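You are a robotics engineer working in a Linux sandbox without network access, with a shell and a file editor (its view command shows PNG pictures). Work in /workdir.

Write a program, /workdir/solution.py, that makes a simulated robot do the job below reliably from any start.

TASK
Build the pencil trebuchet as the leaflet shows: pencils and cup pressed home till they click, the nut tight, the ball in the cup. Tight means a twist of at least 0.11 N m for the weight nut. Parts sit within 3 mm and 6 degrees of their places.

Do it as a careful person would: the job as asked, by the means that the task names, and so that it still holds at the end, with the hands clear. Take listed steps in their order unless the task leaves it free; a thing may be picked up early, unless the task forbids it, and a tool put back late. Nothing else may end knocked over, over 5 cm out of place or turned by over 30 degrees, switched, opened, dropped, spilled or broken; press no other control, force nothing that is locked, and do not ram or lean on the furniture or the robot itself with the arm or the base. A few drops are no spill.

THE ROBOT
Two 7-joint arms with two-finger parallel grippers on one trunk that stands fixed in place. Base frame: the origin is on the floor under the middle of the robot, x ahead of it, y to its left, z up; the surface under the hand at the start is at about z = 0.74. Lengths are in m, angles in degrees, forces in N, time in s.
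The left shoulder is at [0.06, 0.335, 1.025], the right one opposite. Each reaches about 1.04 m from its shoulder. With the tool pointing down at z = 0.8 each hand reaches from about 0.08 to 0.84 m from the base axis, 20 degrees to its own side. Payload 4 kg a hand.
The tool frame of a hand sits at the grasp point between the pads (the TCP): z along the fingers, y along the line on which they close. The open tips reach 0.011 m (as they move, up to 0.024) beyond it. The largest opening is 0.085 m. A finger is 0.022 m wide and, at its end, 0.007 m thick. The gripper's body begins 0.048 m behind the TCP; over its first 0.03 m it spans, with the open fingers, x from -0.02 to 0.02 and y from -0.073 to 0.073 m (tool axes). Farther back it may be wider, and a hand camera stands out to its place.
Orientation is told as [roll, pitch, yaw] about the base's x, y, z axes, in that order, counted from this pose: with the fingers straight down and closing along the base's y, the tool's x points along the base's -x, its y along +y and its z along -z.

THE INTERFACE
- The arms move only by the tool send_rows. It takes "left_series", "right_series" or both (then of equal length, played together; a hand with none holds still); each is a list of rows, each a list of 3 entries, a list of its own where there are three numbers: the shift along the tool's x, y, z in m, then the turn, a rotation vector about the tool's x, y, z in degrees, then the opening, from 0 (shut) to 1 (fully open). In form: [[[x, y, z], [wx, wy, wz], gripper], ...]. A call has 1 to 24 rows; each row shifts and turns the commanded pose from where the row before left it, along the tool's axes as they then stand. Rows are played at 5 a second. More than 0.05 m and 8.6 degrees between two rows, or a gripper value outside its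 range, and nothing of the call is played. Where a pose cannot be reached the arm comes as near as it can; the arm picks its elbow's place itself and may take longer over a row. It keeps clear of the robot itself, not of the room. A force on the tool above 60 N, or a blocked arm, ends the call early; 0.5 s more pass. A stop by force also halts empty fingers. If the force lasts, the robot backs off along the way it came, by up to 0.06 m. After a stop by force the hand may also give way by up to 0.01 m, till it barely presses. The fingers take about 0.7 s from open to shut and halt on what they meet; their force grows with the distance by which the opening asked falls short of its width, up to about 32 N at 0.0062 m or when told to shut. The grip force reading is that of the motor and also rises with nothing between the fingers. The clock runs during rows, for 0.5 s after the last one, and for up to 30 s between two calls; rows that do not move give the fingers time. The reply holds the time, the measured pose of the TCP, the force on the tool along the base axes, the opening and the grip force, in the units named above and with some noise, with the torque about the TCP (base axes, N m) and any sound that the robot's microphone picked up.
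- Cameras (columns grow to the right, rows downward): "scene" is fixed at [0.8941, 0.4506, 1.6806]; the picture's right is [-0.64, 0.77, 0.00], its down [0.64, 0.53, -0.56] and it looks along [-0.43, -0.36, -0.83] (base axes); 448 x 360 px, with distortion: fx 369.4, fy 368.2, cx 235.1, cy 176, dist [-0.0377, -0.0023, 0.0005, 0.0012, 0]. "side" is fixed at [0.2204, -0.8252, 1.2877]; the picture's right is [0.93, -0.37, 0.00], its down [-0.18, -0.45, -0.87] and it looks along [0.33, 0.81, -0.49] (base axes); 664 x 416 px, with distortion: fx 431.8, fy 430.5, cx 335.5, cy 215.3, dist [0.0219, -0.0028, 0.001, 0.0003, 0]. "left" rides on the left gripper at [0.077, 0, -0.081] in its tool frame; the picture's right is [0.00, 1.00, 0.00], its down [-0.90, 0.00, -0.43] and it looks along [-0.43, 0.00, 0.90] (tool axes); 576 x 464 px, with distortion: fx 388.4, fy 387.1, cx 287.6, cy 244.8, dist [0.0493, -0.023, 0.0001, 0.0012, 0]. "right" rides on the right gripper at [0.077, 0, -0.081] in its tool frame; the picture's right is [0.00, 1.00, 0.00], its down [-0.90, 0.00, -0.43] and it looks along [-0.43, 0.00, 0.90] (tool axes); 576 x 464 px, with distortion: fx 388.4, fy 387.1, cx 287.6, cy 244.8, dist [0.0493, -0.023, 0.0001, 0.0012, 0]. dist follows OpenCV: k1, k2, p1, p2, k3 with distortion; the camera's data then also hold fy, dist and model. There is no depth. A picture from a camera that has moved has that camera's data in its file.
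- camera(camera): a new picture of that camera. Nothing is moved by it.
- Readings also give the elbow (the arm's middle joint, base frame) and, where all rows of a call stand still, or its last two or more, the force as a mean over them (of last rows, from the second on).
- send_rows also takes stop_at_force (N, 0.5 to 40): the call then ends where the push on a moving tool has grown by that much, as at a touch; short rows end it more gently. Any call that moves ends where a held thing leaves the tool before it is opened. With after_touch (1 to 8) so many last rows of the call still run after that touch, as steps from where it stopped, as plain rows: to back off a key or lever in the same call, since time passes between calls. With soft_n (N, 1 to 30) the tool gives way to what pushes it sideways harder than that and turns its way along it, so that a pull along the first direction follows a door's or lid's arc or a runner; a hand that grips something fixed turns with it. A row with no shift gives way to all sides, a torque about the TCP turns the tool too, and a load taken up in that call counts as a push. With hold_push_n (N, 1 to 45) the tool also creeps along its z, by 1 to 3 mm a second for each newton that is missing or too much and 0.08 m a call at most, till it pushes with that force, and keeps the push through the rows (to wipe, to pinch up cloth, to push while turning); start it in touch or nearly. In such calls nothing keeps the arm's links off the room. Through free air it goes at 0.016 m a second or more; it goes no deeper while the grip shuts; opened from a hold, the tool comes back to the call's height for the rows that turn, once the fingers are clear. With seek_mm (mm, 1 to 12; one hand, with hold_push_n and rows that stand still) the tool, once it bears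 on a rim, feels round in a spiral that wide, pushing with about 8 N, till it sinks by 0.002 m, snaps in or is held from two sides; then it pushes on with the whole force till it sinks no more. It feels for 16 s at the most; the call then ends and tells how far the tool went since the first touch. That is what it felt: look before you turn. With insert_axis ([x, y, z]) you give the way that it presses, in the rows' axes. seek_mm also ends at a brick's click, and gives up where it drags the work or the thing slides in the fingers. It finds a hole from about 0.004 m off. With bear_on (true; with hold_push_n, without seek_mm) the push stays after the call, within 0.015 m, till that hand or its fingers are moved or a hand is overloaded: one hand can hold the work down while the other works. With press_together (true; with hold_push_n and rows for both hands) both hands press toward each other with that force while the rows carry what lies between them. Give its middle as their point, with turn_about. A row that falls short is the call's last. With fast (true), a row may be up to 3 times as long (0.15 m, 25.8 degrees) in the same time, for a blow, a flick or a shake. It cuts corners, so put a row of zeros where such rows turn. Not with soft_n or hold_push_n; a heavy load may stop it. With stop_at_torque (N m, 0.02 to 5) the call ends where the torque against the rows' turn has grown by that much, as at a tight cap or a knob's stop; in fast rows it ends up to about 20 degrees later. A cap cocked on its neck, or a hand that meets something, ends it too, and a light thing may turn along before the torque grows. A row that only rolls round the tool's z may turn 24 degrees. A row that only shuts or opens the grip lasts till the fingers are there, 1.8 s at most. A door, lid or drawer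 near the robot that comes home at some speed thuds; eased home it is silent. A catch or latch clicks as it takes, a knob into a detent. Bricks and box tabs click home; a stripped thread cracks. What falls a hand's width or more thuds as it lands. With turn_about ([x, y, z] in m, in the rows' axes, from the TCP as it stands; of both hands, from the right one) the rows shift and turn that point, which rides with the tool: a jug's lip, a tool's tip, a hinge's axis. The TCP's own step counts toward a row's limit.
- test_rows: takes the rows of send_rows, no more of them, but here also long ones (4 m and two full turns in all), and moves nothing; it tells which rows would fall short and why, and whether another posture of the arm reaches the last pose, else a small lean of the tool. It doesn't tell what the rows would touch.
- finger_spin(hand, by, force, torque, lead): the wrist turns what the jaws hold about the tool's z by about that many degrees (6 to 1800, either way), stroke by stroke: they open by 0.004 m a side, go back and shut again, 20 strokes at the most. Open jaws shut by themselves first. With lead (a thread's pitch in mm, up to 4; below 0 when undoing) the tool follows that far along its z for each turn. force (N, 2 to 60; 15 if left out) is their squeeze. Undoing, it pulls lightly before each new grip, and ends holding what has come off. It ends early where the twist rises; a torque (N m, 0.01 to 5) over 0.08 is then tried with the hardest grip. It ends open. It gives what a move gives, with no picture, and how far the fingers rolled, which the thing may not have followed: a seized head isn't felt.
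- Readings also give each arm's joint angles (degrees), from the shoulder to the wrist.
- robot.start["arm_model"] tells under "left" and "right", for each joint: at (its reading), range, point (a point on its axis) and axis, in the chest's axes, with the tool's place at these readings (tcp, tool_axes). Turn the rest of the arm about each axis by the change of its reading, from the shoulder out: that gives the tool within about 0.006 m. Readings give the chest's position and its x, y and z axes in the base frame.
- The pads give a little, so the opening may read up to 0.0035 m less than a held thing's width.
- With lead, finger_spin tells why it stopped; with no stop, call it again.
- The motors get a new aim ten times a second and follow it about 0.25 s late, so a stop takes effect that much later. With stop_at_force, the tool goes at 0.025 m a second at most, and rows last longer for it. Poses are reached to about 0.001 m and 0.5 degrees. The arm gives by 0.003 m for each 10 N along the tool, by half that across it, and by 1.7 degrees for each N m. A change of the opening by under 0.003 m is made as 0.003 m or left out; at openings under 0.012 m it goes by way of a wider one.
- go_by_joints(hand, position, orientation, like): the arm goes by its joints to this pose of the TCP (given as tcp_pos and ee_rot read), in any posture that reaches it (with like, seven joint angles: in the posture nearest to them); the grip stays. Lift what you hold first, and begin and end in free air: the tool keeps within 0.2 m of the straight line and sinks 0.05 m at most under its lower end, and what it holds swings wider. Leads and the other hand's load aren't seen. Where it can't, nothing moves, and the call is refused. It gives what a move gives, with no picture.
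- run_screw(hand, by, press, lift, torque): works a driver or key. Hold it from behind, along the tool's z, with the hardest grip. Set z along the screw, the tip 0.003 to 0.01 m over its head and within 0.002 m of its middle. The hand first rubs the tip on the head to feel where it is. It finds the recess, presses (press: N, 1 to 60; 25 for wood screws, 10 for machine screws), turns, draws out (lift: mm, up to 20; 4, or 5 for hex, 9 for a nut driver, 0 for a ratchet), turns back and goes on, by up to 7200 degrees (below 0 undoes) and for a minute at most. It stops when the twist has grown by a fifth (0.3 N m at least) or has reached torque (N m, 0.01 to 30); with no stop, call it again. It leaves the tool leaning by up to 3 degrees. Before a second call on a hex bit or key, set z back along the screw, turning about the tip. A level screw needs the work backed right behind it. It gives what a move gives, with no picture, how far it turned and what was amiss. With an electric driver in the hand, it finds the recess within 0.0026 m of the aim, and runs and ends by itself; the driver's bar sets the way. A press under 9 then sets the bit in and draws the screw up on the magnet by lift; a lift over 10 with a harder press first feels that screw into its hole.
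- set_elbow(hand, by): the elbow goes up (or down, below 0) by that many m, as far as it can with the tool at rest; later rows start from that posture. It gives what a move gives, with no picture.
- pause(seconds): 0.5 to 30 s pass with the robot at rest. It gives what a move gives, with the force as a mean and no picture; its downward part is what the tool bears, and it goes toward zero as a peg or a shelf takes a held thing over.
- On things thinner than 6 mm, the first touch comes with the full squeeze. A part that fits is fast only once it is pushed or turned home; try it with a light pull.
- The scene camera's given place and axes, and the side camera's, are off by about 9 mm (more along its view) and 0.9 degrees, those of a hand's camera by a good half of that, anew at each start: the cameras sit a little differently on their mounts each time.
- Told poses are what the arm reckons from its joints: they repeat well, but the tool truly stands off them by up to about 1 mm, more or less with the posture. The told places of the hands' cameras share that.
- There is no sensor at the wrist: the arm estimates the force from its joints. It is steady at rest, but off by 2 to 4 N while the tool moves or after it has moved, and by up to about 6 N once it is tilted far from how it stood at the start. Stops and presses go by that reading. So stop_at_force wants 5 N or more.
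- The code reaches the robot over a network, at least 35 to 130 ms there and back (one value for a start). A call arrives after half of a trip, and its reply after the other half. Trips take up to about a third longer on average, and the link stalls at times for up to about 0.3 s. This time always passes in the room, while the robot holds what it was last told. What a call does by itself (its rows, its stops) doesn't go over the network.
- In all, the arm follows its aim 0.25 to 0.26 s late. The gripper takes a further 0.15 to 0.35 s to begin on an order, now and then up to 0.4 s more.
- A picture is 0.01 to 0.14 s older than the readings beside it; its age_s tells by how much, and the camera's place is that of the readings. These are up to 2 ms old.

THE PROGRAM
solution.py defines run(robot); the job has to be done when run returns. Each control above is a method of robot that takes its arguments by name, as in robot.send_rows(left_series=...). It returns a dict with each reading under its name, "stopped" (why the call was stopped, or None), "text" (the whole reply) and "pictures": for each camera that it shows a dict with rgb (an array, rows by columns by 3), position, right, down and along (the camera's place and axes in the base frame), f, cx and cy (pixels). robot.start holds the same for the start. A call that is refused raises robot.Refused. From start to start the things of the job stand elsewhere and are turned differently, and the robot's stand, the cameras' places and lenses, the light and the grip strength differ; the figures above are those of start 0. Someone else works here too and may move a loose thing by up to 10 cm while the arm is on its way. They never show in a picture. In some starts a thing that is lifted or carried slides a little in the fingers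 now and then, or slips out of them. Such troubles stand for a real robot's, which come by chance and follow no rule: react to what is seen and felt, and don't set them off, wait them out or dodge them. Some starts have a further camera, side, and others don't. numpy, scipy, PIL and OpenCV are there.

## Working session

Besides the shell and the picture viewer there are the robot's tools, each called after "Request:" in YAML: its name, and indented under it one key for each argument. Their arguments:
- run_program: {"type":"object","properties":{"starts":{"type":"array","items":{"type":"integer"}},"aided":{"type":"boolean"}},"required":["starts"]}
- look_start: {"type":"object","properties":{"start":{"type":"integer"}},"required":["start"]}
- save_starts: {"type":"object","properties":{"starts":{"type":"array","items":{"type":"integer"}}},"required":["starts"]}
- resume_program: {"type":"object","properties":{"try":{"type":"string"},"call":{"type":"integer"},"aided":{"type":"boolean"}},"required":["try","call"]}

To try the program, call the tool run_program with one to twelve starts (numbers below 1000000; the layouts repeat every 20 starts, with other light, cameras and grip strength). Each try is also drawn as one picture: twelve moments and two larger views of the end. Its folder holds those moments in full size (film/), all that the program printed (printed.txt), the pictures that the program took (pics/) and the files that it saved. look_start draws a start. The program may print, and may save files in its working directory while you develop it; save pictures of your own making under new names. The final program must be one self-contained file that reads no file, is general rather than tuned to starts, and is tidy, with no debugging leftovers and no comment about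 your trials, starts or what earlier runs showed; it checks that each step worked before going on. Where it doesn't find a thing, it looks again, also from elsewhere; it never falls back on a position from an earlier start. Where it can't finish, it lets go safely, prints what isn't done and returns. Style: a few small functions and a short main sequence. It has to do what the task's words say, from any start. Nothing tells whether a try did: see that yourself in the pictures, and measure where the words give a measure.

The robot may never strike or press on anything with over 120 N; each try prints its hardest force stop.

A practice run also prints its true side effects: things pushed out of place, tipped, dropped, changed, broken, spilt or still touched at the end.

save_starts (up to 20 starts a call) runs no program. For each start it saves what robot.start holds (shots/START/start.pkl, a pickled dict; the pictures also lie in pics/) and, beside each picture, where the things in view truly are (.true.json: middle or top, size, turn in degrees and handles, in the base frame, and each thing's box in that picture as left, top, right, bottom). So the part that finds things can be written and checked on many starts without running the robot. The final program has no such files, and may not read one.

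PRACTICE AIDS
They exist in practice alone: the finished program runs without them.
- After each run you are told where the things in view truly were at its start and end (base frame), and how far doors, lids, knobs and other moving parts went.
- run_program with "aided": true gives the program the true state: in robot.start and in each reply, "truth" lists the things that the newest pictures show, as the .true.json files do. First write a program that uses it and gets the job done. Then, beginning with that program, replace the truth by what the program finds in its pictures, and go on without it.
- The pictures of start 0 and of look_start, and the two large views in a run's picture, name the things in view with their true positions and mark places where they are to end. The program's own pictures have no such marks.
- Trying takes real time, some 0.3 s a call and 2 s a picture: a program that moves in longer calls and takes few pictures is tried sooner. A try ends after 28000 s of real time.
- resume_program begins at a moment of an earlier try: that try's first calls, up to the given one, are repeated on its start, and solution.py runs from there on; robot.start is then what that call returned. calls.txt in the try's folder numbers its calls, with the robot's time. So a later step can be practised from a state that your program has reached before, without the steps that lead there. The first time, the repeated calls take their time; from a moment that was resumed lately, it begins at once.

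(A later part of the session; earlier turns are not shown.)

```bash
cd /workdir; cat src/h_job.py
```

```text
# ---------------------------------------------------------------- fitting

def align(cell, view, kinds, part, search=5):
    """Moves what is known of the work onto the picture, going by parts of these kinds. Tells whether they were seen."""
    marks = cell.work(*kinds)
    view.covers = [part] + [thing for thing in cell.work() if thing not in marks]
    move, merit = locate(view, marks, [3, 3, 0.3, 0.1, 0.1, 0.7], search)
    for thing in cell.work() if merit > 0.35 else []:
        thing.pose = move @ thing.pose
    return merit > 0.35


def find_work(cell, hand):
    """Looks for the base round where it stood."""
    base = cell.fixtures['base']
    views = [cell.look_at(hand, base.middle + offset, 460) for offset in (-50 * X, 50 * X)]
    pose, merit = find_fixture(views, base.shape, base.pose, 110, 110)
    move = flat(pose) @ inv(base.pose)
    for thing in cell.work() if merit > 0.3 else []:
        thing.pose = at(z=-move[2, 3]) @ move @ thing.pose


def place_of(cell, step):
    return cell.work(step.on)[0].pose @ step.place


def line_up(cell, hand, step):
    """Holds the part just over where it enters, true to the work as this camera sees it. Returns the part's place."""
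    turned = inv(place_of(cell, step)) @ at(z=-step.short) @ best_turn(cell, hand, at(z=step.short) @ place_of(cell, step))
    tool = at(z=step.entry + step.hover) @ place_of(cell, step) @ turned @ inv(hand.held)
    hand.travel(tool @ shift(step.aside), cell.room_for(hand))
    view = hand.look()
    check_hold(view, hand)
    if not align(cell, view, step.marks, hand.part):
        find_work(cell, hand)
        raise Trouble(f'the place for the {step.kind} was not to be seen')
    goal = place_of(cell, step) @ turned
    hand.settle(at(z=step.entry + 2.5) @ goal @ inv(hand.held), hand.held[:3, 3])
    return goal


def is_in(cell, hand, step):
    off = (hand.part.pose - place_of(cell, step))[:3, 3]
    return np.linalg.norm(off[:2]) < 5 and off[2] < step.short + step.spare


TRIES = [(0, 0), (1, 0), (-1, 0), (0, 1), (0, -1), (2, 0), (-2, 0), (1, 1), (-1, -1), (1, -1), (-1, 1), (3, 0), (-3, 0)]


def set_down(cell, hand, step):
    """Lowers the part onto its seat. Where it stands on the rim it is lifted, and tried a little to each side."""
    level, start = line_up(cell, hand, step)[2, 3], hand.aim
    across = unit(start[:3, 1] * [1, 1, 0])
    for offset in 1.6 * np.array(TRIES[:13 if step.kind == 'pencil' else 5]) @ [np.cross(across, Z), across]:
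        if offset.any():
            hand.send(between(hand.aim, start, 4))
            hand.send(shift(offset + np.outer([5, 5, 2.5, 0], Z)) @ start)
        if step.short:
            lower(hand, level + step.short, 10, 4)
        elif not lower(hand, level + 3, step=2.4 if step.entry < 25 else 3.5):
            lower(hand, level - 2.5, step=1.2)
        if is_in(cell, hand, step):
            return
    raise Trouble(f'the {step.kind} did not go in')


def press(cell, hand, step, force):
    """Pushes the held part down bit by bit till it clicks, stands the whole force or slides in the fingers."""
    home = hand.pose[2, 3] - (hand.part.pose - place_of(cell, step))[2, 3]
    floor = home - 14
    hand_over(cell, hand)
    while not hand.clicked and hand.force[2] < force and hand.pose[2, 3] > floor:
        hand.move(at(z=-1.2) @ hand.aim, 1.2)
        floor = max(floor, hand.pose[2, 3] - 6) if hand.force[2] > 9 else floor
    if not (hand.clicked or hand.force[2] >= force and hand.pose[2, 3] < home + 1):
        raise Trouble(f'the {step.kind} did not click')


def press_pencil(cell, hand, step):
    if is_in(cell, hand, step):
        hand.move(flat(hand.part.pose) @ inv(hand.held), 2)
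    else:
        set_down(cell, hand, step)
    press(cell, hand, step, 34)


def screw_on(cell, hand, step):
    """Sets the nut on its thread and turns it till it has stood the twist twice. The hand drifts as it spins, so each
    round begins on the stud's axis."""
    if not is_in(cell, hand, step):
        set_down(cell, hand, step)
    hand_over(cell, hand)
    hand.set_opening(38.0)
    spot, tight = place_of(cell, step)[:3, 3] + (4.5 + tip(26)) * Z, 0
    for _ in range(14):
        hand.settle(shift(spot) @ flat(at(*-hand.pose[:3, 3]) @ hand.pose @ DOWN) @ DOWN)
        reply = hand.read(hand.robot.finger_spin(hand=hand.name, by=540, force=15, torque=0.15, lead=0.8))
        hand.aim, tight = hand.pose, (tight + 1) * ('torque asked' in reply['text'])
        if tight == 2:
            return
    raise Trouble('the nut did not get tight')


def hold_down(cell, hand):
    """Bears on the nut, so that the throwing arm stays on its prop while the cup is pressed on."""
    heights, nut = cell.room_for(hand), cell.work('nut')[0]
    stances = combine(at(z=21.7 + tip(10)), ROUND, DOWN)
    stance = stances[stance_cost(hand, nut.pose @ stances, 10, heights).argmin()]
    hand.opening = 10.0
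    hand.travel(at(z=25) @ nut.pose @ stance, heights)
    hand.busy = True
    sight(cell, hand.look(), nut)
    hand.settle(nut.pose @ stance)
    if not hand.move(at(z=-14) @ hand.aim, 1.2, stop_at_force=6):
        raise Trouble('the nut was not felt')
    for _ in range(2):
        hand.move(at(z=0.3 * (hand.force[2] - 34)) @ hand.aim, 1.2)


def press_cup(cell, hand, step):
    """Presses without a stop at touch, as that would make the other hand give way too."""
    helper, loose = cell.other(hand), not is_in(cell, hand, step)
    if loose:
        line_up(cell, hand, step)
    hold_down(cell, helper)
    if loose:
        hand.move(at(z=line_up(cell, hand, step)[2, 3] + 2.5 - hand.part.pose[2, 3]) @ hand.aim, 1.2)
    press(cell, hand, step, 16)
    let_go(cell, hand)
    helper.move(helper.pose, 3)
    let_go(cell, helper)


def centre_arm(cell):
    """The axle has some play between the blocks. Where the throwing arm has slid aside, the closing fingers bring it back,
    and ease it off the prop for a moment so that it stays there."""
    arm = cell.work('arm')[0]
    ways = ways_to_take(cell.hands, arm, grasps(HOLDS['arm'], (0, -15, 15)), cell.heights(arm))
    for _, hand, grasp, width in ways[:1] * 3:
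        stand_before(cell, hand, arm.pose @ grasp, width)
        view = hand.look()
        align(cell, view, ['block'], arm)
        view.covers, arm.pose = cell.work('block', 'weight', 'nut'), cell.fixtures['base'].pose @ PIVOT
        move, merit = locate(view, [arm], [1, 2, 0.3, 0.1, 0.1, 1], 4, arm.pose)
        if merit < 0.35 or abs((inv(arm.pose) @ move @ arm.pose @ np.array([STUD, PEG]))[:, 1, 3]).max() < 1.5:
            return
        hand.opening, hand.busy = width + 2 * ROOM, True
        reach_in(hand, arm.pose @ grasp)
        hand.squeeze(0)
        hand.send(shift(np.outer([1.5, 3, 3, 3, 1.5, 0], Z)) @ hand.aim)
        let_go(cell, hand)


# Heights over a part's place: where it enters, how far up it may stop and yet be in, and from where it slides down by itself.
Step = namedtuple('Step', 'kind on place entry spare seat marks short hover aside', defaults=(0, 22, 0 * X))
TOP, PIVOT = 159.5, at(z=170.6)

STEPS = [
    *(Step('pencil', 'base', shift(hole) @ at(z=TOP - 175), 15.5, 8, press_pencil, ['base'], hover=8, aside=14 * Y) for hole in HOLES),
    *(Step('grip', 'base', shift(hole) @ at(z=17), TOP, 40, set_down, ['pencil'], short=72) for hole in HOLES),
    *(Step('brace', 'base', at(x, 0, 39.5) @ turn(Z, 90), TOP - 34, 30, set_down, ['pencil'], short=30) for x in (24, -24)),
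    *(Step('block', 'base', at(0, y, TOP - 18.3), 18.3, 7, set_down, ['pencil']) for y in (42, -42)),
    Step('prop', 'base', SOCKET @ at(z=-7), 7, 3.5, set_down, ['base']),
    Step('arm', 'base', PIVOT, 12, 3.5, set_down, ['block']),
    *(Step('weight', 'arm', STUD @ at(z=13.8 + 9 * i), 44.6 - 9 * i, 12, set_down, ['arm']) for i in range(3)),
    Step('nut', 'arm', STUD @ at(z=36.3), 17.6, 13, screw_on, ['arm']),
    Step('cup', 'arm', PEG @ at(z=2.6), 5.1, 2.5, press_cup, ['arm'], aside=-28 * X),
    Step('ball', 'cup', at(z=20), 12, 3.5, set_down, ['cup'], short=6.5, aside=-28 * X)]


# ---------------------------------------------------------------- the job

def stuck_at_place(cell, step):
    """Looks for a part at or right over its place, and lists it. A pencil that has not clicked leans in its hole."""
    goal, shape = place_of(cell, step), SHAPES[step.kind]
    views = views_of(cell, Thing(step.kind, goal))
    poses = shift(np.outer(np.arange(0, step.entry + 7, 3), Z)) @ goal
    if step.kind == 'pencil':
        poses = at(z=1) @ goal @ turn(grid(8, 8, 1))
    poses = sorted(poses, key=lambda T: -sum(view.scan(1.5, shape, T, 0 * Z[None])[0] for view in views))[:12]
    pose, merit = max((refine(views, shape, T, [1.5, 1.5, 1.2, 2, 2, 2], (5, 3, 2, 2)) for T in poses), key=lambda found: found[1])
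    part = Thing(step.kind, pose)
    if merit > 0.45 and pose[2, 3] > goal[2, 3] - 2 and is_new(cell, part):
        cell.loose.append(part)
    return part in cell.loose


def find_again(cell, step):
    """Looks for the part whose pose is in doubt: over its place, where it came from, and then on the table."""
    part = cell.lost
    near_place, near_origin = (np.linalg.norm((pose - part.pose)[:2, 3]) < 60 for pose in (place_of(cell, step), part.origin))
    if not (near_place and stuck_at_place(cell, step) or near_origin and examine(cell, Thing(part.kind, part.origin))):
        search(cell, part.kind, part.middle)
    cell.lost = None


def fetch(cell, step):
    """Takes a part for the step, in a grasp in which it can be fitted, and returns the hand that holds it.
    One that has fallen onto the base comes first, before it is fenced in."""
    goal = at(z=step.short) @ place_of(cell, step)
    hands = [cell.nearest(goal[:3, 3])] if step.kind == 'cup' else cell.hands
    choices = grasps(HOLDS[step.kind], {'pencil': ANY_TILT, 'cup': (0, -15, 15)}.get(step.kind, SOME_TILT))
    for _ in range(12):
        if not any(part.kind == step.kind for part in cell.loose):
            search(cell, step.kind, goal[:3, 3])
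        maps = [(part, cell.heights(part)) for part in cell.loose if part.kind == step.kind]
        options = [(plan(part, ways_to_take(hands, part, choices, heights), [goal], heights), part) for part, heights in maps]
        (cost, hand, grasp, width, _), part = min(options, key=lambda option: option[0][0] - 2 * option[1].sure - 99 * cell.on_base(option[1]))
        if not part.sure:
            cell.lose(part)
            find_again(cell, step)
        elif cost < NO:
            pick(cell, hand, part, grasp, width)
            hand.ready = True
            return hand
        else:
            set_aside(cell, part, hands)
    raise Trouble(f'the {step.kind} cannot be taken')


def sits(pose, place):
    off = (pose - place)[:3, 3]
    return np.linalg.norm(off[:2]) < 4.5 and abs(off[2]) < 2.5


def confirm(cell, hand, step):
    """Checks by eye that the part which was let go sits in its place."""
    view, part = hand.look(), Thing(step.kind, place_of(cell, step))
    align(cell, view, step.marks, part, 4)
    view.covers, part.pose = cell.work(), place_of(cell, step)
    move, merit = locate(view, [part], [1, 1, 1, 0.3, 0.3, 0.7], 3)
    if merit < 0.35 or not sits(move @ part.pose, part.pose):
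        raise Trouble(f'the {part.kind} is not in its place')
    part.pose = move @ part.pose if part.kind == 'arm' else part.pose
    cell.built, cell.lost = cell.built + [part], None


def put_back(cell):
    """Returns a part that is held in no fit way to where it came from, or else to a free place."""
    for hand in cell.hands:
        if hand.part and not hand.ready:
            origin = hand.part.origin
            goals = np.concatenate([[origin], *free_places(cell, hand.part, ROUND @ shift(-origin[:3, 3]) @ origin, [hand])])
            cost = stance_cost(hand, at(z=6) @ goals @ inv(hand.held), hand.width, cell.room_for(hand))
            put_down(cell, hand, goals[np.argmin(cost + 9 * (np.arange(len(goals)) > 0))])


def fit_part(step, cell):
    put_back(cell)
    if cell.lost:
        find_again(cell, step)
    fast = step.seat is set_down or any(hand.clicked for hand in cell.hands)
    for part in cell.loose:
        if part.kind == step.kind and fast and sits(part.pose, place_of(cell, step)):
            cell.loose.remove(part)
            return cell.built.append(Thing(part.kind, place_of(cell, step)))
    hand = next((hand for hand in cell.hands if hand.part), None) or fetch(cell, step)
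    step.seat(cell, hand, step)
    if hand.part or hand.busy:
        let_go(cell, hand)
    confirm(cell, hand, step)


def back_off(cell):
    """Gets both hands clear of the work. A part that is still held stays in the hand."""
    for hand in sorted(cell.hands, key=lambda hand: not hand.part):
        with suppress(Trouble, hand.robot.Refused):
            if hand.part:
                hand.squeeze(hand.opening)
            if hand.part and hand.grip >= 0.5:
                hand.move(at(z=12) @ hand.aim, 3, stop_at_force=15)
            elif hand.part or hand.busy:
                let_go(cell, hand)


def insist(cell, name, task):
    """Tries till the task is done, and tells whether it is. After every third try a held part is taken anew."""
    tries = 0
    for hand in cell.hands:
        hand.shunned, hand.clicked = [], False
    while tries < 12:
        try:
            task(cell)
            return True
        except (Trouble, cell.left.robot.Refused) as trouble:
            tries += getattr(trouble, 'tries', 1)
            print(f'While trying to {name}: {trouble}.')
            back_off(cell)
            for hand in cell.hands:
                hand.ready &= tries % 3 > 0
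    return False


JOB = [('find the parts', survey), *((f'fit the {step.kind}', partial(fit_part, step)) for step in STEPS), ('centre the arm', centre_arm)]


def run(robot):
    cv2.setNumThreads(1)
    cell, todo = Cell(robot), list(JOB)
    while todo and insist(cell, *todo[0]):
        todo.pop(0)
    with suppress(Trouble, robot.Refused):
        put_back(cell)
    for hand in cell.hands:
        with suppress(Trouble, robot.Refused):
            cell.park(hand)
    print('Not done: ' + ', '.join(name for name, _ in todo) + '.' if todo else 'The trebuchet is built.')
```

```bash
cd /workdir; cat src/c_vision.py src/d_find.py
```

```text
# ---------------------------------------------------------------- seeing

LENS = turn(Y, -25.4) @ turn(Z, 90)
MOUNT = at(77, 0, -81) @ LENS


def unseen(covers, points, eye):
    """Which of the points are hidden from the eye by these things."""
    return np.any([thing.shape.hides(apply(inv(thing.pose), points), apply(inv(thing.pose), eye), 0.6) for thing in covers], 0)


class View:
    """One picture of a hand camera, with its lens distortion taken out."""

    def __init__(self, picture, hand):
        self.f, self.centre = np.array([picture['f'], picture['fy']]), np.array([picture['cx'], picture['cy']])
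        K = np.array([[self.f[0], 0, self.centre[0]], [0, self.f[1], self.centre[1]], [0, 0, 1]])
        self.size = np.array(picture['rgb'].shape[1::-1])
        maps = cv2.initUndistortRectifyMap(K, np.array(picture['dist'], float), None, K, tuple(self.size), cv2.CV_32F)
        self.rgb = cv2.remap(np.array(picture['rgb'], np.uint8), *maps, cv2.INTER_CUBIC, borderMode=cv2.BORDER_REPLICATE)
        self.hand, self.tool = hand, hand.pose
        self.fingers, self.covers = Thing('hand', hand.pose, fingers(hand.width)), []

    @property
    def pose(self):
        return self.tool @ self.hand.mount

    def pixels(self, seen):
        return seen[..., :2] / np.maximum(seen[..., 2:], 1.0) * self.f + self.centre

    def project(self, points):
        return self.pixels(apply(inv(self.pose), points))

    def on_level(self, uv, z):
        T = self.pose
        rays = np.c_[(uv - self.centre) / self.f, np.ones(len(uv))] @ T[:3, :3].T
        return T[:3, 3] + rays * ((z - T[2, 3]) / rays[:, 2])[:, None]

    def shows(self, points):
        """Which of these points lie in the picture, with no finger or other cover before them."""
        uv = self.project(points)
        shown = ((uv > 9) & (uv < self.size - 10)).all(1)
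        shown[shown] = ~unseen([self.fingers] + self.covers, points[shown], self.pose[:3, 3])
        return shown

    def outline(self, shape, T):
        """The edge points that a shape would show, their pixels and their normals in the picture."""
        edges = shape.contour((inv(T) @ self.pose)[:3, 3])
        edges = edges[self.shows(apply(T, edges[:, 0]))]
        uv = self.project(apply(T, edges[:, 0]))
        along = unit(self.project(apply(T, edges[:, 0] + 0.1 * edges[:, 1])) - uv)
        return edges[:, 0], uv, along[:, ::-1] * [1, -1]

    def match(self, shape, T, reach):
        """Looks across the outline for the picture's edges: points, found pixels, normals and weights."""
        points, uv, normals = self.outline(shape, T)
        if not len(points):
            return points, uv, normals, np.zeros(0)
        steps = np.arange(-reach - 2, reach + 2.1, 0.5)
        along = normals[:, None, ::-1] * [1, -1]
        line, image = uv[:, None] + steps[:, None] * normals[:, None], self.rgb.astype(np.float32)
        colour = sum(cv2.remap(image, (line + k * along).astype(np.float32), None, cv2.INTER_CUBIC) for k in (-1, 0, 1))
        colour = cv2.GaussianBlur(colour / 3, (7, 1), 1.3)
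        slope = np.linalg.norm(colour[:, 2:] - colour[:, :-2], axis=2)
        before, here, after, steps = slope[:, :-2], slope[:, 1:-1], slope[:, 2:], steps[2:-2]
        peak = (here >= before) & (here > after)
        best = np.arange(len(uv)), np.argmax(peak * np.sqrt(here) * np.exp(-0.5 * (steps / reach) ** 2), 1)
        a, b, c = before[best], here[best], after[best]
        offset = steps[best[1]] + 0.25 * np.clip((a - c) / (a - 2 * b + c - 1e-6), -1, 1)
        return points, uv + offset[:, None] * normals, normals, np.clip((b - 2) / 8, 0, 1) * peak[best]

    def coloured(self, kind):
        hue, saturation, value = cv2.split(cv2.cvtColor((self.rgb * self.hand.balance).astype(np.float32), cv2.COLOR_RGB2HSV))
        h0, h1, s0, s1 = COLOURS[kind]
        return ((hue - h0) % 360 <= h1 - h0) & (saturation >= s0 / 100) & (saturation <= s1 / 100) & (value > 30)

    def colour_share(self, kind, T, which=slice(2)):
        """Which share of the inside of some of a part's solids has its colour in the picture."""
        points = apply(T, np.vstack([s.corners * k + s.corners.mean(0) * (1 - k) for s in SHAPES[kind].solids[which] for k in (0.4, 0.75)]))
        u, v = self.project(points[self.shows(points)]).round().astype(int).T
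        return self.coloured(kind)[v, u].sum() / (len(u) + 1)

    @lru_cache(6)
    def grain(self, blur):
        """The picture's edges as complex numbers of twice their direction, so that their sign drops out."""
        image = cv2.GaussianBlur(self.rgb.astype(np.float32), (0, 0), 0.6 + 0.3 * blur)
        g = cv2.Sobel(image, -1, 1, 0, scale=1 / 8) + 1j * cv2.Sobel(image, -1, 0, 1, scale=1 / 8)
        g = (g * g).sum(2)
        g = np.pad(g / (np.abs(g) + 25), 1)
        return cv2.GaussianBlur(g.real, (0, 0), 0.7 * blur) + 1j * cv2.GaussianBlur(g.imag, (0, 0), 0.7 * blur)

    def scan(self, blur, shape, T, offsets, count=60):
        """How well the outline meets the picture's edges when the shape is shifted by each offset."""
        edges = shape.contour((inv(T) @ self.pose)[:3, 3])
        edges = edges[np.linspace(0, len(edges) - 1, count).astype(int)]
        M = inv(self.pose)
        seen = apply(M @ T, edges[:, 0])
        along = unit(self.pixels(apply(M @ T, edges[:, 0] + edges[:, 1])) - self.pixels(seen)) @ [1, -1j]
        uv = self.pixels(seen.astype(np.float32) + (offsets @ M[:3, :3].T).astype(np.float32)[:, None])
        u, v = np.clip(uv + 1.5, 0, self.size + 1).astype(int).transpose(2, 0, 1)
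        return -(self.grain(blur)[v, u] @ along ** 2).real / count


def grid(half_x, half_y, step):
    x, y = np.meshgrid(np.arange(-half_x, half_x + 0.1, step), np.arange(-half_y, half_y + 0.1, step))
    return np.c_[x.ravel(), y.ravel(), np.zeros(x.size)]


def fit(model, spread, reaches=(6, 4, 3, 2, 2)):
    """Finds the values x, within about their spread, for which model(x), a list of (view, shape, pose),
    lies on the pictures' edges. Also tells which share of the outlines then meets an edge."""
    spread = np.array(spread, float)
    x, eye = np.zeros(len(spread)), np.eye(len(spread))
    for reach in reaches:
        matches = [view.match(shape, T, reach) for view, shape, T in model(x * spread)]
        weights = np.concatenate([m[3] for m in matches])

        def misfit(values):
            return np.concatenate([np.sum((view.project(apply(T, points)) - uv) * normals, 1)
                                   for (view, _, T), (points, uv, normals, _) in zip(model(values * spread), matches)])

        r = misfit(x)
        J = np.stack([(misfit(x + 1e-4 * e) - r) / 1e-4 for e in eye], 1)
        step = 0 * x
        for _ in range(6):
            w = 0.25 * weights / (1 + ((r + J @ step) / (0.3 * reach)) ** 2)
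            step = -np.linalg.solve(J.T * w @ J + eye, J.T * w @ r + x)
        x += step
    return x * spread, np.sum(weights * np.exp(-(r + J @ step) ** 2)) / (len(r) + 5)


def refine(views, shape, T, spread, reaches=(6, 4, 3, 2, 2)):
    """A better pose for a shape, with its spread given along and about the base axes, and the fit's merit."""
    def moved(x):
        return shift(T[:3, 3]) @ nudge(x) @ shift(-T[:3, 3]) @ T

    x, merit = fit(lambda x: [(view, shape, moved(x)) for view in views], spread, reaches)
    return moved(x), merit


def locate(view, things, spread, search=6, axes=SAME):
    """The small move that puts these things onto the picture, and its merit. The spread holds along the given axes."""
    pivot = shift(np.mean([thing.middle for thing in things], 0) - axes[:3, 3]) @ axes
    offsets = grid(search, search, max(0.5, search / 16)) @ axes[:3, :3].T
    scores = sum(view.scan(1, thing.shape, thing.pose, offsets) for thing in things) / len(things)
    start = shift(offsets[np.argmax(scores - 0.05 * (np.linalg.norm(offsets, axis=1) / search) ** 2)]) @ pivot

    def move(x):
        return start @ nudge(x) @ inv(pivot)

    x, merit = fit(lambda x: [(view, thing.shape, move(x) @ thing.pose) for thing in things], spread, (4, 3, 2, 2))
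    return move(x), merit


def follow(view, thing, drops, spread, axes=SAME):
    """Like locate, for a thing that may also have slid down by one of the drops."""
    found = []
    for drop in drops:
        move, merit = locate(view, [Thing(thing.kind, at(z=-drop) @ thing.pose)], spread, 1, axes)
        move = move @ at(z=-drop)
        off = apply(move, thing.middle) - thing.middle
        found.append((merit - 0.06 * np.linalg.norm(off[:2]) - 0.04 * (abs(off[2]) > 1.5), move, merit))
    return max(found, key=lambda f: f[0])[1:]


def dark_spots(view):
    grey = cv2.GaussianBlur(view.rgb.astype(np.float32).sum(2), (0, 0), 0.8)
    around = cv2.morphologyEx(grey, cv2.MORPH_CLOSE, np.ones((31, 31), np.uint8))
    _, _, stats, centres = cv2.connectedComponentsWithStats((grey < 0.6 * around).astype(np.uint8))
    w, h, area = stats[:, 2:].T
    return centres[(area > 12) & (area < 700) & (area > 0.55 * w * h) & (w < 2 * h) & (h < 2 * w)]


def tip(width):
    """How far the finger tips reach beyond the TCP."""
    return np.sqrt(57.15 ** 2 - (width / 2 - 5.5) ** 2) - 32.55


def fingers(width):
    w, t = width / 2, tip(width)
    parts = [(-11, 11, w, w + 7.5, t - 38, t), (-11, 11, w + 7, w + 14, t - 60, t - 5), (-17, 17, w + 2, 75, -70, t - 38)]
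    return Shape([box(*part, side) for part in parts for side in turn(Z, [0, 180])])


def find_base(view):
    """The base's pose from its four dark holes, or None."""
    spots = view.on_level(dark_spots(view), TABLE + 22)
    gaps = np.linalg.norm(spots[:, None] - spots, axis=2)
    best = (0.3, None)
    for a, b in zip(*np.nonzero(abs(gaps - 48) < 4)):
        T = shift(spots[a]) @ turn(Z, np.degrees(np.arctan2(*(spots[b] - spots[a])[1::-1]))) @ shift(-HOLES[0])
        if np.linalg.norm(apply(T, HOLES)[:, None] - spots, axis=2).min(1).max() < 7:
            T, merit = refine([view], SHAPES['base'], T, [4, 4, 8, 0.7, 0.7, 3], (4, 3, 2))
            socket = refine([view], Shape([], [rim(14.6, SOCKET)]), T, [1, 1, 1, 0.1, 0.1, 0.1], (3, 2))[1]
            best = max(best, (min(merit, socket), T), key=lambda found: found[0])
    return best[1]


def calibrate(hand, views, base):
    """Sets the hand's camera mount from views of the base's holes, and returns the base's pose."""
    sightings, expected = [], sum(view.shows(apply(base, HOLES)).sum() for view in views)
    for view in views:
        spots = dark_spots(view)
        gaps = np.linalg.norm(apply(base, HOLES)[:, None] - view.on_level(spots, base[2, 3]), axis=2)
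        if len(spots):
            sightings += [(view, HOLES[i] - Z, spots[gap.argmin()]) for i, gap in enumerate(gaps) if gap.min() < 22]

    def level(x):
        return flat(base) @ nudge(np.r_[x[6:9], 0, 0, x[9]])

    def misfit(x):
        hand.mount = MOUNT @ nudge(x[:6])
        return np.concatenate([x[:6] / [20, 20, 20, 1.5, 1.5, 1.5]] + [view.project(apply(level(x), hole)) - uv for view, hole, uv in sightings])

    x = least_squares(misfit, np.zeros(10), loss='soft_l1', f_scale=0.5).x
    met = np.linalg.norm(misfit(x)[6:].reshape(-1, 2), axis=1) < 2
    if met.sum() < max(18, 0.8 * expected, len(met) - 3):
        hand.mount = MOUNT
        raise Trouble("the views of the base's holes do not agree")
    wood = apply(base, grid(100, 60, 10))
    pixels = [view.rgb[v, u] for view in views for u, v in view.project(wood[view.shows(wood)]).astype(int)]
    hand.balance = np.array([210, 200, 165]) / np.median(pixels, 0)
    return level(x)


def flat(T):
    """The pose, set level."""
    return shift(T[:3, 3]) @ turn(Z, np.degrees(np.arctan2(T[1, 0], T[0, 0])))


def find_fixture(views, shape, guess, half_x, half_y):
    """Searches round a guess for a tray or the leaflet."""
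    middle = apply(guess, shape.middle * [1, 1, 0])
    views = sorted(views, key=lambda view: np.linalg.norm(view.project(middle) - view.centre))[:4]
    offsets, poses = grid(half_x, half_y, 5), guess @ turn(Z, np.arange(-30, 31, 2))
    scores = sum(np.array([view.scan(3, shape, T, offsets) for T in poses]) for view in views)
    i, j = np.unravel_index(scores.argmax(), scores.shape)
    return refine(views, shape, shift(offsets[j]) @ poses[i], [4, 4, 0.1, 0.1, 0.1, 2], (8, 5, 3, 2))


class Heights:
    """The top of whatever stands on the table, on a 1 mm grid, widened by several margins."""
    CORNER, SIZE = np.array([100, -720]), (900, 1500)

    def __init__(self, things, wall):
        top = np.full(self.SIZE, TABLE, np.float32)
        top[:, int(wall - self.CORNER[1]):] = 2000
        for thing in things:
            for solid in thing.shape.solids:
                corners = apply(thing.pose, solid.corners)[:, :2] - self.CORNER
                (i0, j0), (i1, j1) = np.clip([corners.min(0), corners.max(0) + 2], 0, self.SIZE).astype(int)
                x, y = np.ogrid[i0:i1, j0:j1]
                a, b, c, d = (solid.planes @ inv(thing.pose)).T[:, :, None, None]
                z = -(a * (x + self.CORNER[0]) + b * (y + self.CORNER[1]) + d - 0.4) / np.where(abs(c) < 1e-6, 1e-6, c)
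                high, low = np.where(c > -1e-6, z, 9e3).min(0), np.where(c > -1e-6, 0, z).max(0)
                top[i0:i1, j0:j1] = np.maximum(top[i0:i1, j0:j1], np.where(low <= high, high - 0.4, 0))
        self.maps = {0: top}

    def under(self, points, margin=0):
        if margin not in self.maps:
            diamond = cv2.dilate(self.maps[0], cv2.getStructuringElement(cv2.MORPH_CROSS, (3, 3)), iterations=margin // 2)
            self.maps[margin] = cv2.dilate(diamond, None, iterations=margin - margin // 2)
        i, j = (np.clip(points[..., k] - self.CORNER[k] + 0.5, 0, self.SIZE[k] - 1).astype(int) for k in (0, 1))
        return self.maps[margin][i, j]

    def gap(self, points, margin):
        """The least height of the points over the map."""
        return (points[..., 2] - self.under(points, margin)).min(-1)


def clues(view, kind):
    """Pixels at which a part of this kind may be."""
    mask = view.coloured(kind).astype(np.uint8)
    if kind in ('weight', 'brace'):
        spots = dark_spots(view)
        u, v = spots.astype(int).T
        return spots[cv2.blur(255 * mask, (21, 21))[v, u] > 110]
    mask = cv2.morphologyEx(mask, cv2.MORPH_OPEN, np.ones((3, 3), np.uint8))
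    _, _, stats, centres = cv2.connectedComponentsWithStats(mask)
    area = stats[1:, 4] * ((view.pose[2, 3] - TABLE) / view.f[0]) ** 2
    return centres[1:][(area > 100) & (area < 5000)]


def resting_poses(views, kind, spot, ground, count):
    """The few poses in which a part that rests near the spot would best explain the pictures."""
    shape, found = SHAPES[kind], []
    offsets = grid(6 + shape.radius / 2.5, 6 + shape.radius / 2.5, 1.5 + shape.radius / 80)
    blurs = [1.5 if np.linalg.norm(view.pose[:3, 3] - spot) > 300 else 3 for view in views]
    for rest in RESTS[kind]:
        T = shift(spot) @ rest @ shift(-shape.middle)
        offsets[:, 2] -= ground.gap(apply(T, shape.points[::3]) + offsets[:, None], 0)
        scores = sum(view.scan(blur, shape, T, offsets) for view, blur in zip(views, blurs))
        found.append((scores.max() + 0.04 * len(views) * (rest[2, 2] > 0.99), shift(offsets[scores.argmax()]) @ T))
    return [T for _, T in sorted(found, key=lambda f: -f[0])[:count]]


def recognise(views, kind, poses):
    """The best fit that comes of these poses, and its merit. Colour counts too: it tells a pencil's ends apart,
    and a dark hole tells the nut from the cup."""
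    shape = SHAPES[kind]
    T, merit = max((refine(views, shape, T, [3, 3, 4, 9, 9, 6], (6, 4, 3, 2, 2)) for T in poses), key=lambda f: f[1])
    if kind == 'pencil':
        T = min(T, T @ at(z=174.2) @ FLIP[1], key=lambda T: sum(view.colour_share(kind, T, slice(1, 3)) for view in views))
    T, merit = refine(views, shape, T, [3, 3, 4, 9, 9, 6], (3, 2, 2))
    if kind in ('nut', 'cup'):
        middle = apply(T, shape.middle)
        pierced = any((np.linalg.norm(view.on_level(dark_spots(view), middle[2] + 6) - middle, axis=1) < 9).any() for view in views)
        merit *= 1.15 if pierced == (kind == 'nut') else 0.7
    return T, merit * min(1, 1.8 * max(view.colour_share(kind, T) for view in views))


def settled(views, shape, T, ground):
    """Pictures tell height and slope poorly, so a part that nearly rests on the ground is taken to do so."""
    middle, points, rest = shift(apply(T, shape.middle)), shape.points[::len(shape.points) // 300 + 1], T
    for tilts in (grid(8, 8, 1), grid(1, 1, 0.2)):
        poses = middle @ turn(tilts) @ inv(middle) @ rest
        gaps = ground.gap(apply(poses, points), 0)
        best = np.argmax(gaps - 0.01 * np.linalg.norm(tilts, axis=1))
        rest = poses[best]
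    rest = at(z=-gaps[best]) @ rest
    if abs(apply(rest, points) - apply(T, points)).max() > 1.5 + shape.radius / 18:
        return T
    return refine(views, shape, rest, [2, 2, 0.1, 0.1, 0.1, 3], (6, 4, 3, 2))[0]
```

```bash
cd /workdir; ls runs | tail -30; cat dev/hook.py; cat dev/mk.py; cat dev/lg.sh
```

```text
041_start87
041_start88
041_start89
042_start1002
042_start1009
042_start1015
042_start1016
043_start1002
043_start1009
043_start1013
043_start1015
043_start1019
044_start1006
044_start1012
044_start1033
044_start1035
044_start1036
044_start1039
045_start1022
045_start1026
045_start1029
045_start1055
045_start1056
045_start1059
046_start1004
046_start1007
046_start1011
046_start1026
046_start1029
046_start1056


# ======== development hooks
import pickle as _pk, json as _js, os as _os, time as _tm, traceback as _tb, re as _re
np.set_printoptions(suppress=True, precision=1, linewidth=200)
_log = open('log.txt', 'a', buffering=1); _st = {'n': 0, 'k': 0, 't': 0}
def LOG(*a): print(_re.sub(r'\[ ', '[', _re.sub(' +', ' ', ' '.join(map(str, [f"[{_st['n']}]", *a])))), file=_log)
class Spy:
    def __init__(s, robot): s._r = robot; s.start = robot.start; s.Refused = robot.Refused
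    def __getattr__(s, name):
        f = getattr(s._r, name)
        def call(**kw):
            _st['n'] += 1
            try: r = f(**kw)
            except Exception as e:
                LOG(name, 'REFUSED', e); raise
            if name == 'camera':
                _st['truth'] = r.get('truth'); return r
            if name == 'test_rows':
                if 'short' in r['text']: LOG('test', r['text'][:150])
                return r
            hs = [h for h in ('left', 'right') if h + '_series' in kw or kw.get('hand') == h]
            _st['t'] = r.get('t', 0)
            if len(hs) == 1 and np.linalg.norm(r[('left' if hs[0] == 'right' else 'right') + '_ft_force']) > 9: hs.append('left' if hs[0] == 'right' else 'right')
            extra = [l for l in r['text'].split('\n') if l.strip() and not _re.match(r'(t|left_[a-z_ ]+|right_[a-z_ ]+|chest [a-z]+|head pan, tilt):', l)]
            extra = [_re.sub('the commanded pose now.*|the force on the tool changed by as much as was asked', '', l) for l in extra if 'joints allow a turn' not in l]
            if name != 'pause' or kw['seconds'] != 0.5 or len(extra) > 0:
                LOG(name[:4], *[(f'{k[0]}{len(v)}' if 'series' in k else f'{k[-5:]}={v}') for k, v in kw.items()],
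                *[f"{np.array(r[h + '_tcp_pos']) * 1000} r{np.array(r[h + '_ee_rot'])} F{np.array(r[h + '_ft_force'])} w{r[h + '_grip_width'] * 1000:.1f} g{r[h + '_grasp_force']} " + (f"q{np.round(r[h + '_joint angles']).astype(int)}" if len(kw.get(h + '_series', [])) > 12 and len(kw) == 1 else '') for h in hs], '|', ' / '.join(extra))
            return r
        return call
def _true(kind, p):
    L = [t for t in _st.get('truth') or [] if 'centre' in t and kind in t['name'].split()[-1]]
    if not L: return ''
    t = min(L, key=lambda t: np.linalg.norm(np.multiply(t['centre'], 1000) - p))
    return f"TRUE d{np.multiply(t['centre'], 1000) - p} tilt{t.get('tilt')} yaw{t.get('yaw')}"
def _save_view(view):
    if not hasattr(view, 'tag'):
        _st['k'] += 1; view.tag = f"{_st['n']:04d}_{view.hand.name[0]}"
        cv2.imwrite(f'v{view.tag}.png', view.rgb[..., ::-1]); h = view.hand
        _pk.dump(dict(f=view.f, centre=view.centre, size=view.size, tool=view.tool, hand=h.name, mount=h.mount, balance=h.balance, width=h.width, held=h.held if h.part else None, kind=h.part and h.part.kind), open(f'v{view.tag}.pkl', 'wb'))
_look = Hand.look
def _look2(self):
    v = _look(self); _save_view(v); return v
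Hand.look = _look2
_locate = locate
def locate(view, things, spread, *a, **k):
    move, merit = _locate(view, things, spread, *a, **k); _note(view, things, move, merit, 'locate'); return move, merit
def _note(view, things, move, merit, what):
    mid = np.mean([t.middle for t in things], 0)
    LOG(what, view.tag, things[0].kind, len(things), 'merit %.2f' % merit, 'at', apply(move, mid), 'd', apply(move, mid) - mid, 'rot', rotvec(move), _true(things[0].kind, apply(move, mid)) if len(things) == 1 else '')
    f = f'o{view.tag}.jpg'
    if not hasattr(view, 'im'): view.im = cv2.resize(view.rgb[..., ::-1], None, fx=2, fy=2, interpolation=cv2.INTER_CUBIC)
    for t in things:
        for p in (view.outline(t.shape, move @ t.pose)[1] + .5) * 2 - .5: cv2.circle(view.im, tuple(np.round(p * 16).astype(int)), 12, (255, 0, 255), -1, cv2.LINE_AA, 4)
    cv2.imwrite(f, view.im)
_follow = follow
def follow(view, thing, drops, spread, axes=SAME):
    global locate
    keep, locate = locate, _locate
    try: move, merit = _follow(view, thing, drops, spread, axes)
    finally: locate = keep
    _note(view, [thing], move, merit, 'follow'); return move, merit
_examine = examine
def examine(cell, part):
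    r = _examine(cell, part); p = cell.loose[-1] if r else part
    LOG('examine', p.kind, r, p.middle, 'z-axis', 100 * p.pose[:3, 2], _true(p.kind, p.middle)); return r
_stuck = stuck_at_place
def stuck_at_place(cell, step):
    r = _stuck(cell, step); p = cell.loose[-1]
    LOG('examine at place', step.kind, r, *([(p.pose - place_of(cell, step))[:3, 3], 100 * p.pose[:3, 2]] if r else [])); return r
_init = Trouble.__init__
def _tinit(self, *a): LOG('TROUBLE', *a); _init(self, *a)
Trouble.__init__ = _tinit
def _dump(cell, name):
    rs = [h.robot for h in cell.hands]
    for h in cell.hands: h.robot = None
    def th(t): return (t.kind, t.pose)
    d = dict(n=_st['n'], hands=[{k: (th(v) if k == 'part' and v else v) for k, v in h.__dict__.items()} for h in cell.hands], fixtures=[th(t) for t in cell.fixtures.values()],
             loose=[th(t) for t in cell.loose], built=[th(t) for t in cell.built], other={k: v for k, v in cell.__dict__.items() if k not in ('hands', 'left', 'right', 'fixtures', 'loose', 'built')})
    _pk.dump(d, open(name, 'wb'))
    for h, r in zip(cell.hands, rs): h.robot = r
def _load(robot, name):
    d = _pk.load(open(name, 'rb')); cell = object.__new__(_Cell); cell.hands = []
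    for hd in d['hands']:
        h = object.__new__(Hand); h.__dict__.update(hd); h.robot = robot; h.ready, h.shunned, h.clicked = False, [], False; h.part = h.part and Thing(*h.part); cell.hands.append(h)
    cell.hands = cell.left, cell.right = tuple(cell.hands); cell.lost = None
    cell.fixtures = {k: Thing(k, T) for k, T in d['fixtures']}; cell.loose = [Thing(*t) for t in d['loose']]; cell.built = [Thing(*t) for t in d['built']]
    _st['n'] = d['n']; return cell
_insist, _run, _Cell, _ALL = insist, run, Cell, list(JOB)
def insist(cell, name, task):
    i = [t is task for _, t in _ALL].index(True) - 1
    if i >= 0: _dump(cell, f'ck{i:02d}.pkl')
    _st['step'] = i; LOG(f'===== step {i} {name} cpu {_tm.process_time():.0f}')
    if i == 0: LOG('loose', *[f'{t.kind} {t.middle} t{angle(t.pose[:3, 2], Z):.0f};' for t in cell.things()])
    return _insist(cell, name, task)
def run(robot):
    global Cell, JOB
    robot = Spy(robot); JOB = _ALL[:_UNTIL + 1]
    if _RESUME:
        Cell = lambda r: _load(r, _RESUME); JOB = JOB[int(_RESUME[-6:-4]) + 1:]
    _park = _Cell.park
    try:
        if _EXPERIMENT: exec(open(_EXPERIMENT).read(), globals()); experiment(Cell(robot))
        else: _run(robot)
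    except Exception:
        LOG(_tb.format_exc()); print(_tb.format_exc().strip().split('\n')[-1])
    print(f"step {_st.get('step')} calls {_st['n']} t {_st['t']} cpu {_tm.process_time():.0f}")
_send = Hand.send
def _send2(self, poses, **how):
    if 'drops' not in _st:
        rng = _st['rng'] = np.random.default_rng(int(abs(self.first[:3, 3]).sum() * 100)); _st['drops'] = [int(rng.choice(g)) for g in _DROPS]; _st['drops'] and LOG('drops', _st['drops'])
    if self.part and self.ready and _st.get('step') in _st['drops'] and len(poses) > 8:
        _st['drops'].remove(_st['step']); k = int(_st['rng'].integers(4, 9)); rows = self.rows(poses[:k + 2])
        for r in rows[self.name + '_series'][k:]: r[2] = min((self.width + 25) / 85, 1)
        self.read(self.robot.send_rows(**rows)); self.aim = self.pose; self.read(self.robot.pause(seconds=1))
        raise Trouble('dropped on purpose')
    return _send(self, poses, **how)
Hand.send = _send2
"""mk.py [final] [ck=path] [until=n] [exp=file]"""
import sys, glob, pickle
a = dict(x.split('=') if '=' in x else (x, 1) for x in sys.argv[1:])
src = ''.join(open(f).read() for f in sorted(glob.glob('/workdir/src/*.py')))
if 'final' not in a:
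    ck = a.get('ck') and '/workdir/runs/' + a['ck'] + '.pkl'
    src += f"\n_RESUME, _UNTIL, _EXPERIMENT = {ck!r}, {int(a.get('until', 99))}, {a.get('exp') and '/workdir/dev/' + a['exp']!r}\n" + open('/workdir/dev/hook.py').read()
    src += f"_DROPS = {[[int(i) for i in g.split(',')] for g in a.get('drop', '').split('/') if g]}\n"
    if ck: print('call', pickle.load(open(ck, 'rb'))['n'])
open('/workdir/solution.py', 'w').write(src); compile(src, 'solution.py', 'exec'); print(len(src.splitlines()), 'lines')
#!/bin/bash
# lg.sh run [from-step] : compact log
awk -v s="===== step ${2:-0} " 'index($0,s){p=1} p' /workdir/runs/$1*/log.txt | grep -v -E "loose|^ " | sed -E 's/ q\[[^]]*\]//; s/stopped in row ([0-9]+) \([a-z]+ hand\): /STOP\1 /' | cut -c1-${W:-260} | grep -v -E "${HIDE:-\] send [lr][0-9]+ \[.*\| $}"
```

```bash
cd /workdir; awk -F'[][]' '$2>=262 && $2<=340' runs/046_start1004/log.txt | sed -E 's/ q\[[^]]*\]//' | cut -c1-220
```

```text
[263] locate 0263_l pencil 1 merit 0.38 at [440.3 238.9 765.4] d [-0.6 0.4 0. ] rot [0. 0. 0.4] 
[263] TROUBLE the pencil is not where it was
[265] send l6 [484.2 247.5 898.8] r[-15.5 0. -119.8] F[0.1 0. -0.9] w37.1 g0.1 | 
[266] send l1 [484.2 247.6 898.6] r[-15.5 0. -119.8] F[0.1 -0.1 -1.1] w84.6 g0.1 | 
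[270] send l18 [426.2 196.5 898.3] r[-14.9 0.2 120. ] F[1.5 0.3 0.2] w84.6 g0.2 | 
[274] send l24 [413.1 282.9 895.7] r[-0.6 -9.5 -59.6] F[1. 1.1 -0.4] w84.6 g0.0 | 
[275] send l1 [413. 282.9 895.7] r[-0.6 -9.5 -59.8] F[1. 1.2 -0.3] w84.6 g0.1 | 
[277] examine pencil True [440.8 237.3 764.3] z-axis [-13.5 -97.5 17.5] 
[279] send l19 [470.5 400.2 1039.4] r[0. -0.2 -179.9] F[-0.7 1.6 0.2] w84.6 g0.0 | 
[281] send r24 [481.3 60.8 915.1] r[38.4 -19.3 73.9] F[-0.7 -1.1 -1.3] w37.4 g0.1 | 
[282] send r8 [483.3 135.7 830.8] r[48.7 -10.3 59.5] F[-1.7 -4.1 1.8] w38.2 g0.8 | 
[283] set_ hand=right by=0.1 [483.9 135.4 830.6] r[48.4 -10.2 59.6] F[-1.3 -5.5 0.7] w34.3 g3.2 | right hand out of reach, approached as far as the arm can: row 1
[285] locate 0285_r pencil 1 merit 0.34 at [440.1 242. 764.3] d [-0.7 4.6 0. ] rot [-0. 0. -0.9] 
[285] TROUBLE the pencil is not where it was
[287] send r24 [482.7 138.3 870.4] r[48.4 -10. 59.5] F[-1.3 -1.2 -1.2] w36.7 g0.1 | stopped in row 3 (right hand): the held thing left the tool; the commanded pose is now the measured one
[287] TROUBLE a part slipped in the fingers
[289] send r24 [472.1 -310.9 1011.6] r[-2.6 -7.8 161.1] F[-0.3 0.1 -0.8] w36.7 g0.1 | 
[290] send r5 [469.7 -400.7 1040.6] r[-0.1 0.1 -180. ] F[0.7 0.6 -0.4] w36.7 g0.0 | 
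[292] send l13 [426. 194.5 896.8] r[-15.3 0.4 120.3] F[1.1 1.6 0.5] w84.6 g0.1 | 
[296] send l13 [459.1 280.7 896.3] r[14.5 0.1 -164.8] F[-1.5 0.5 -0.2] w84.6 g0.0 | 
[300] send l16 [412.9 281.7 894.4] r[-0.3 -9.6 -59.7] F[-0.2 0.3 -1.3] w84.6 g0.0 | 
[302] examine pencil True [440.6 272.2 764.4] z-axis [-40.5 -91.4 0.7] 
[304] send l19 [470.6 400.4 1038.7] r[0.2 -0.3 -179.9] F[-0.2 1.2 -1.6] w84.6 g0.0 | 
[306] send r24 [392.1 40.7 955.6] r[18.8 26.3 -119.8] F[0.9 1.1 0.5] w36.7 g0.1 | 
[307] send r13 [365.4 195. 822.7] r[37. 24.2 -96.3] F[1.2 -1.5 1.2] w36.7 g0.1 | 
[308] set_ hand=right by=0.1 [365.6 194.9 822.7] r[37. 24.3 -96.3] F[0.5 -0.1 1.4] w36.7 g0.2 | right hand out of reach, approached as far as the arm can: row 1
[310] locate 0310_r pencil 1 merit 0.73 at [439.6 266.4 764.4] d [-1. -5.8 0. ] rot [-0. 0. 1.4] 
[311] send r5 [379.1 192.6 808.4] r[37. 24.2 -94.9] F[0.3 -0.4 1.9] w14.8 g0.0 | 
[312] send r4 [378.3 194.2 808.4] r[37. 24.2 -94.9] F[-0.3 -1.4 2.9] w14.8 g0.0 | 
[313] send r4 [378.7 192.9 808.7] r[37. 24.2 -94.9] F[0.1 -0.4 2. ] w14.8 g0.1 | 
[314] send r4 [378.2 194.5 808.9] r[37. 24.2 -94.9] F[0.5 0.2 2. ] w14.8 g0.0 | 
[315] send r9 force=8 [395.6 201.4 791.5] r[37. 24.2 -94.9] F[1.3 0.2 2.9] w14.8 g0.1 | stopped in row 9 (right hand): ; 
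[315] TROUBLE the fingers met something on their way in
[316] send r1 [394.5 201.5 790.9] r[37.2 24.3 -94.8] F[2.1 0.5 4.3] w25.0 g0.1 | 
[317] send r1 [394.4 201.5 790.9] r[37.1 24.3 -94.8] F[2.2 0.6 4.3] w25.0 g0.1 | 
[318] send r4 [365.7 188.6 822.7] r[37. 24.3 -94.8] F[1.3 0.5 0.2] w25.0 g0.1 | 
[320] send r24 [427.4 -160.3 952.2] r[2.4 17.4 -148.1] F[-0.1 0.1 -0.8] w25.0 g0.1 | 
[321] send r12 [470.7 -401.2 1040.8] r[-0.1 0. 180. ] F[0.5 -0.4 -0.5] w25.0 g0.1 | 
[323] send l7 [457.7 310.4 895.9] r[14.6 0.1 -164.8] F[1.1 1.5 -0.8] w84.6 g0.0 | 
[327] send l13 [425.2 223.9 897.7] r[-15. 0.6 120.2] F[0.5 1.1 -1.1] w84.6 g0.0 | 
[331] send l24 [414.1 307. 891.3] r[-4.9 -14. -61.3] F[0. 1.4 0.4] w84.6 g0.1 | 
[332] send l5 [411.4 320.8 890.3] r[-15.7 -9.5 -29.4] F[0.2 1. -3.2] w84.6 g0.1 | 
[334] examine pencil False [439.6 266.4 764.4] z-axis [-38.2 -92.4 0.7] 
[336] send l17 [403.3 231.8 956.4] r[-0.4 30.2 -134.7] F[-0.2 -0.6 -0.8] w84.6 g0.1 | 
[340] send l13 [449.4 306.2 896.8] r[-15.8 0.2 -59.8] F[0.7 1.5 -0.3] w84.6 g0.0 | 
```

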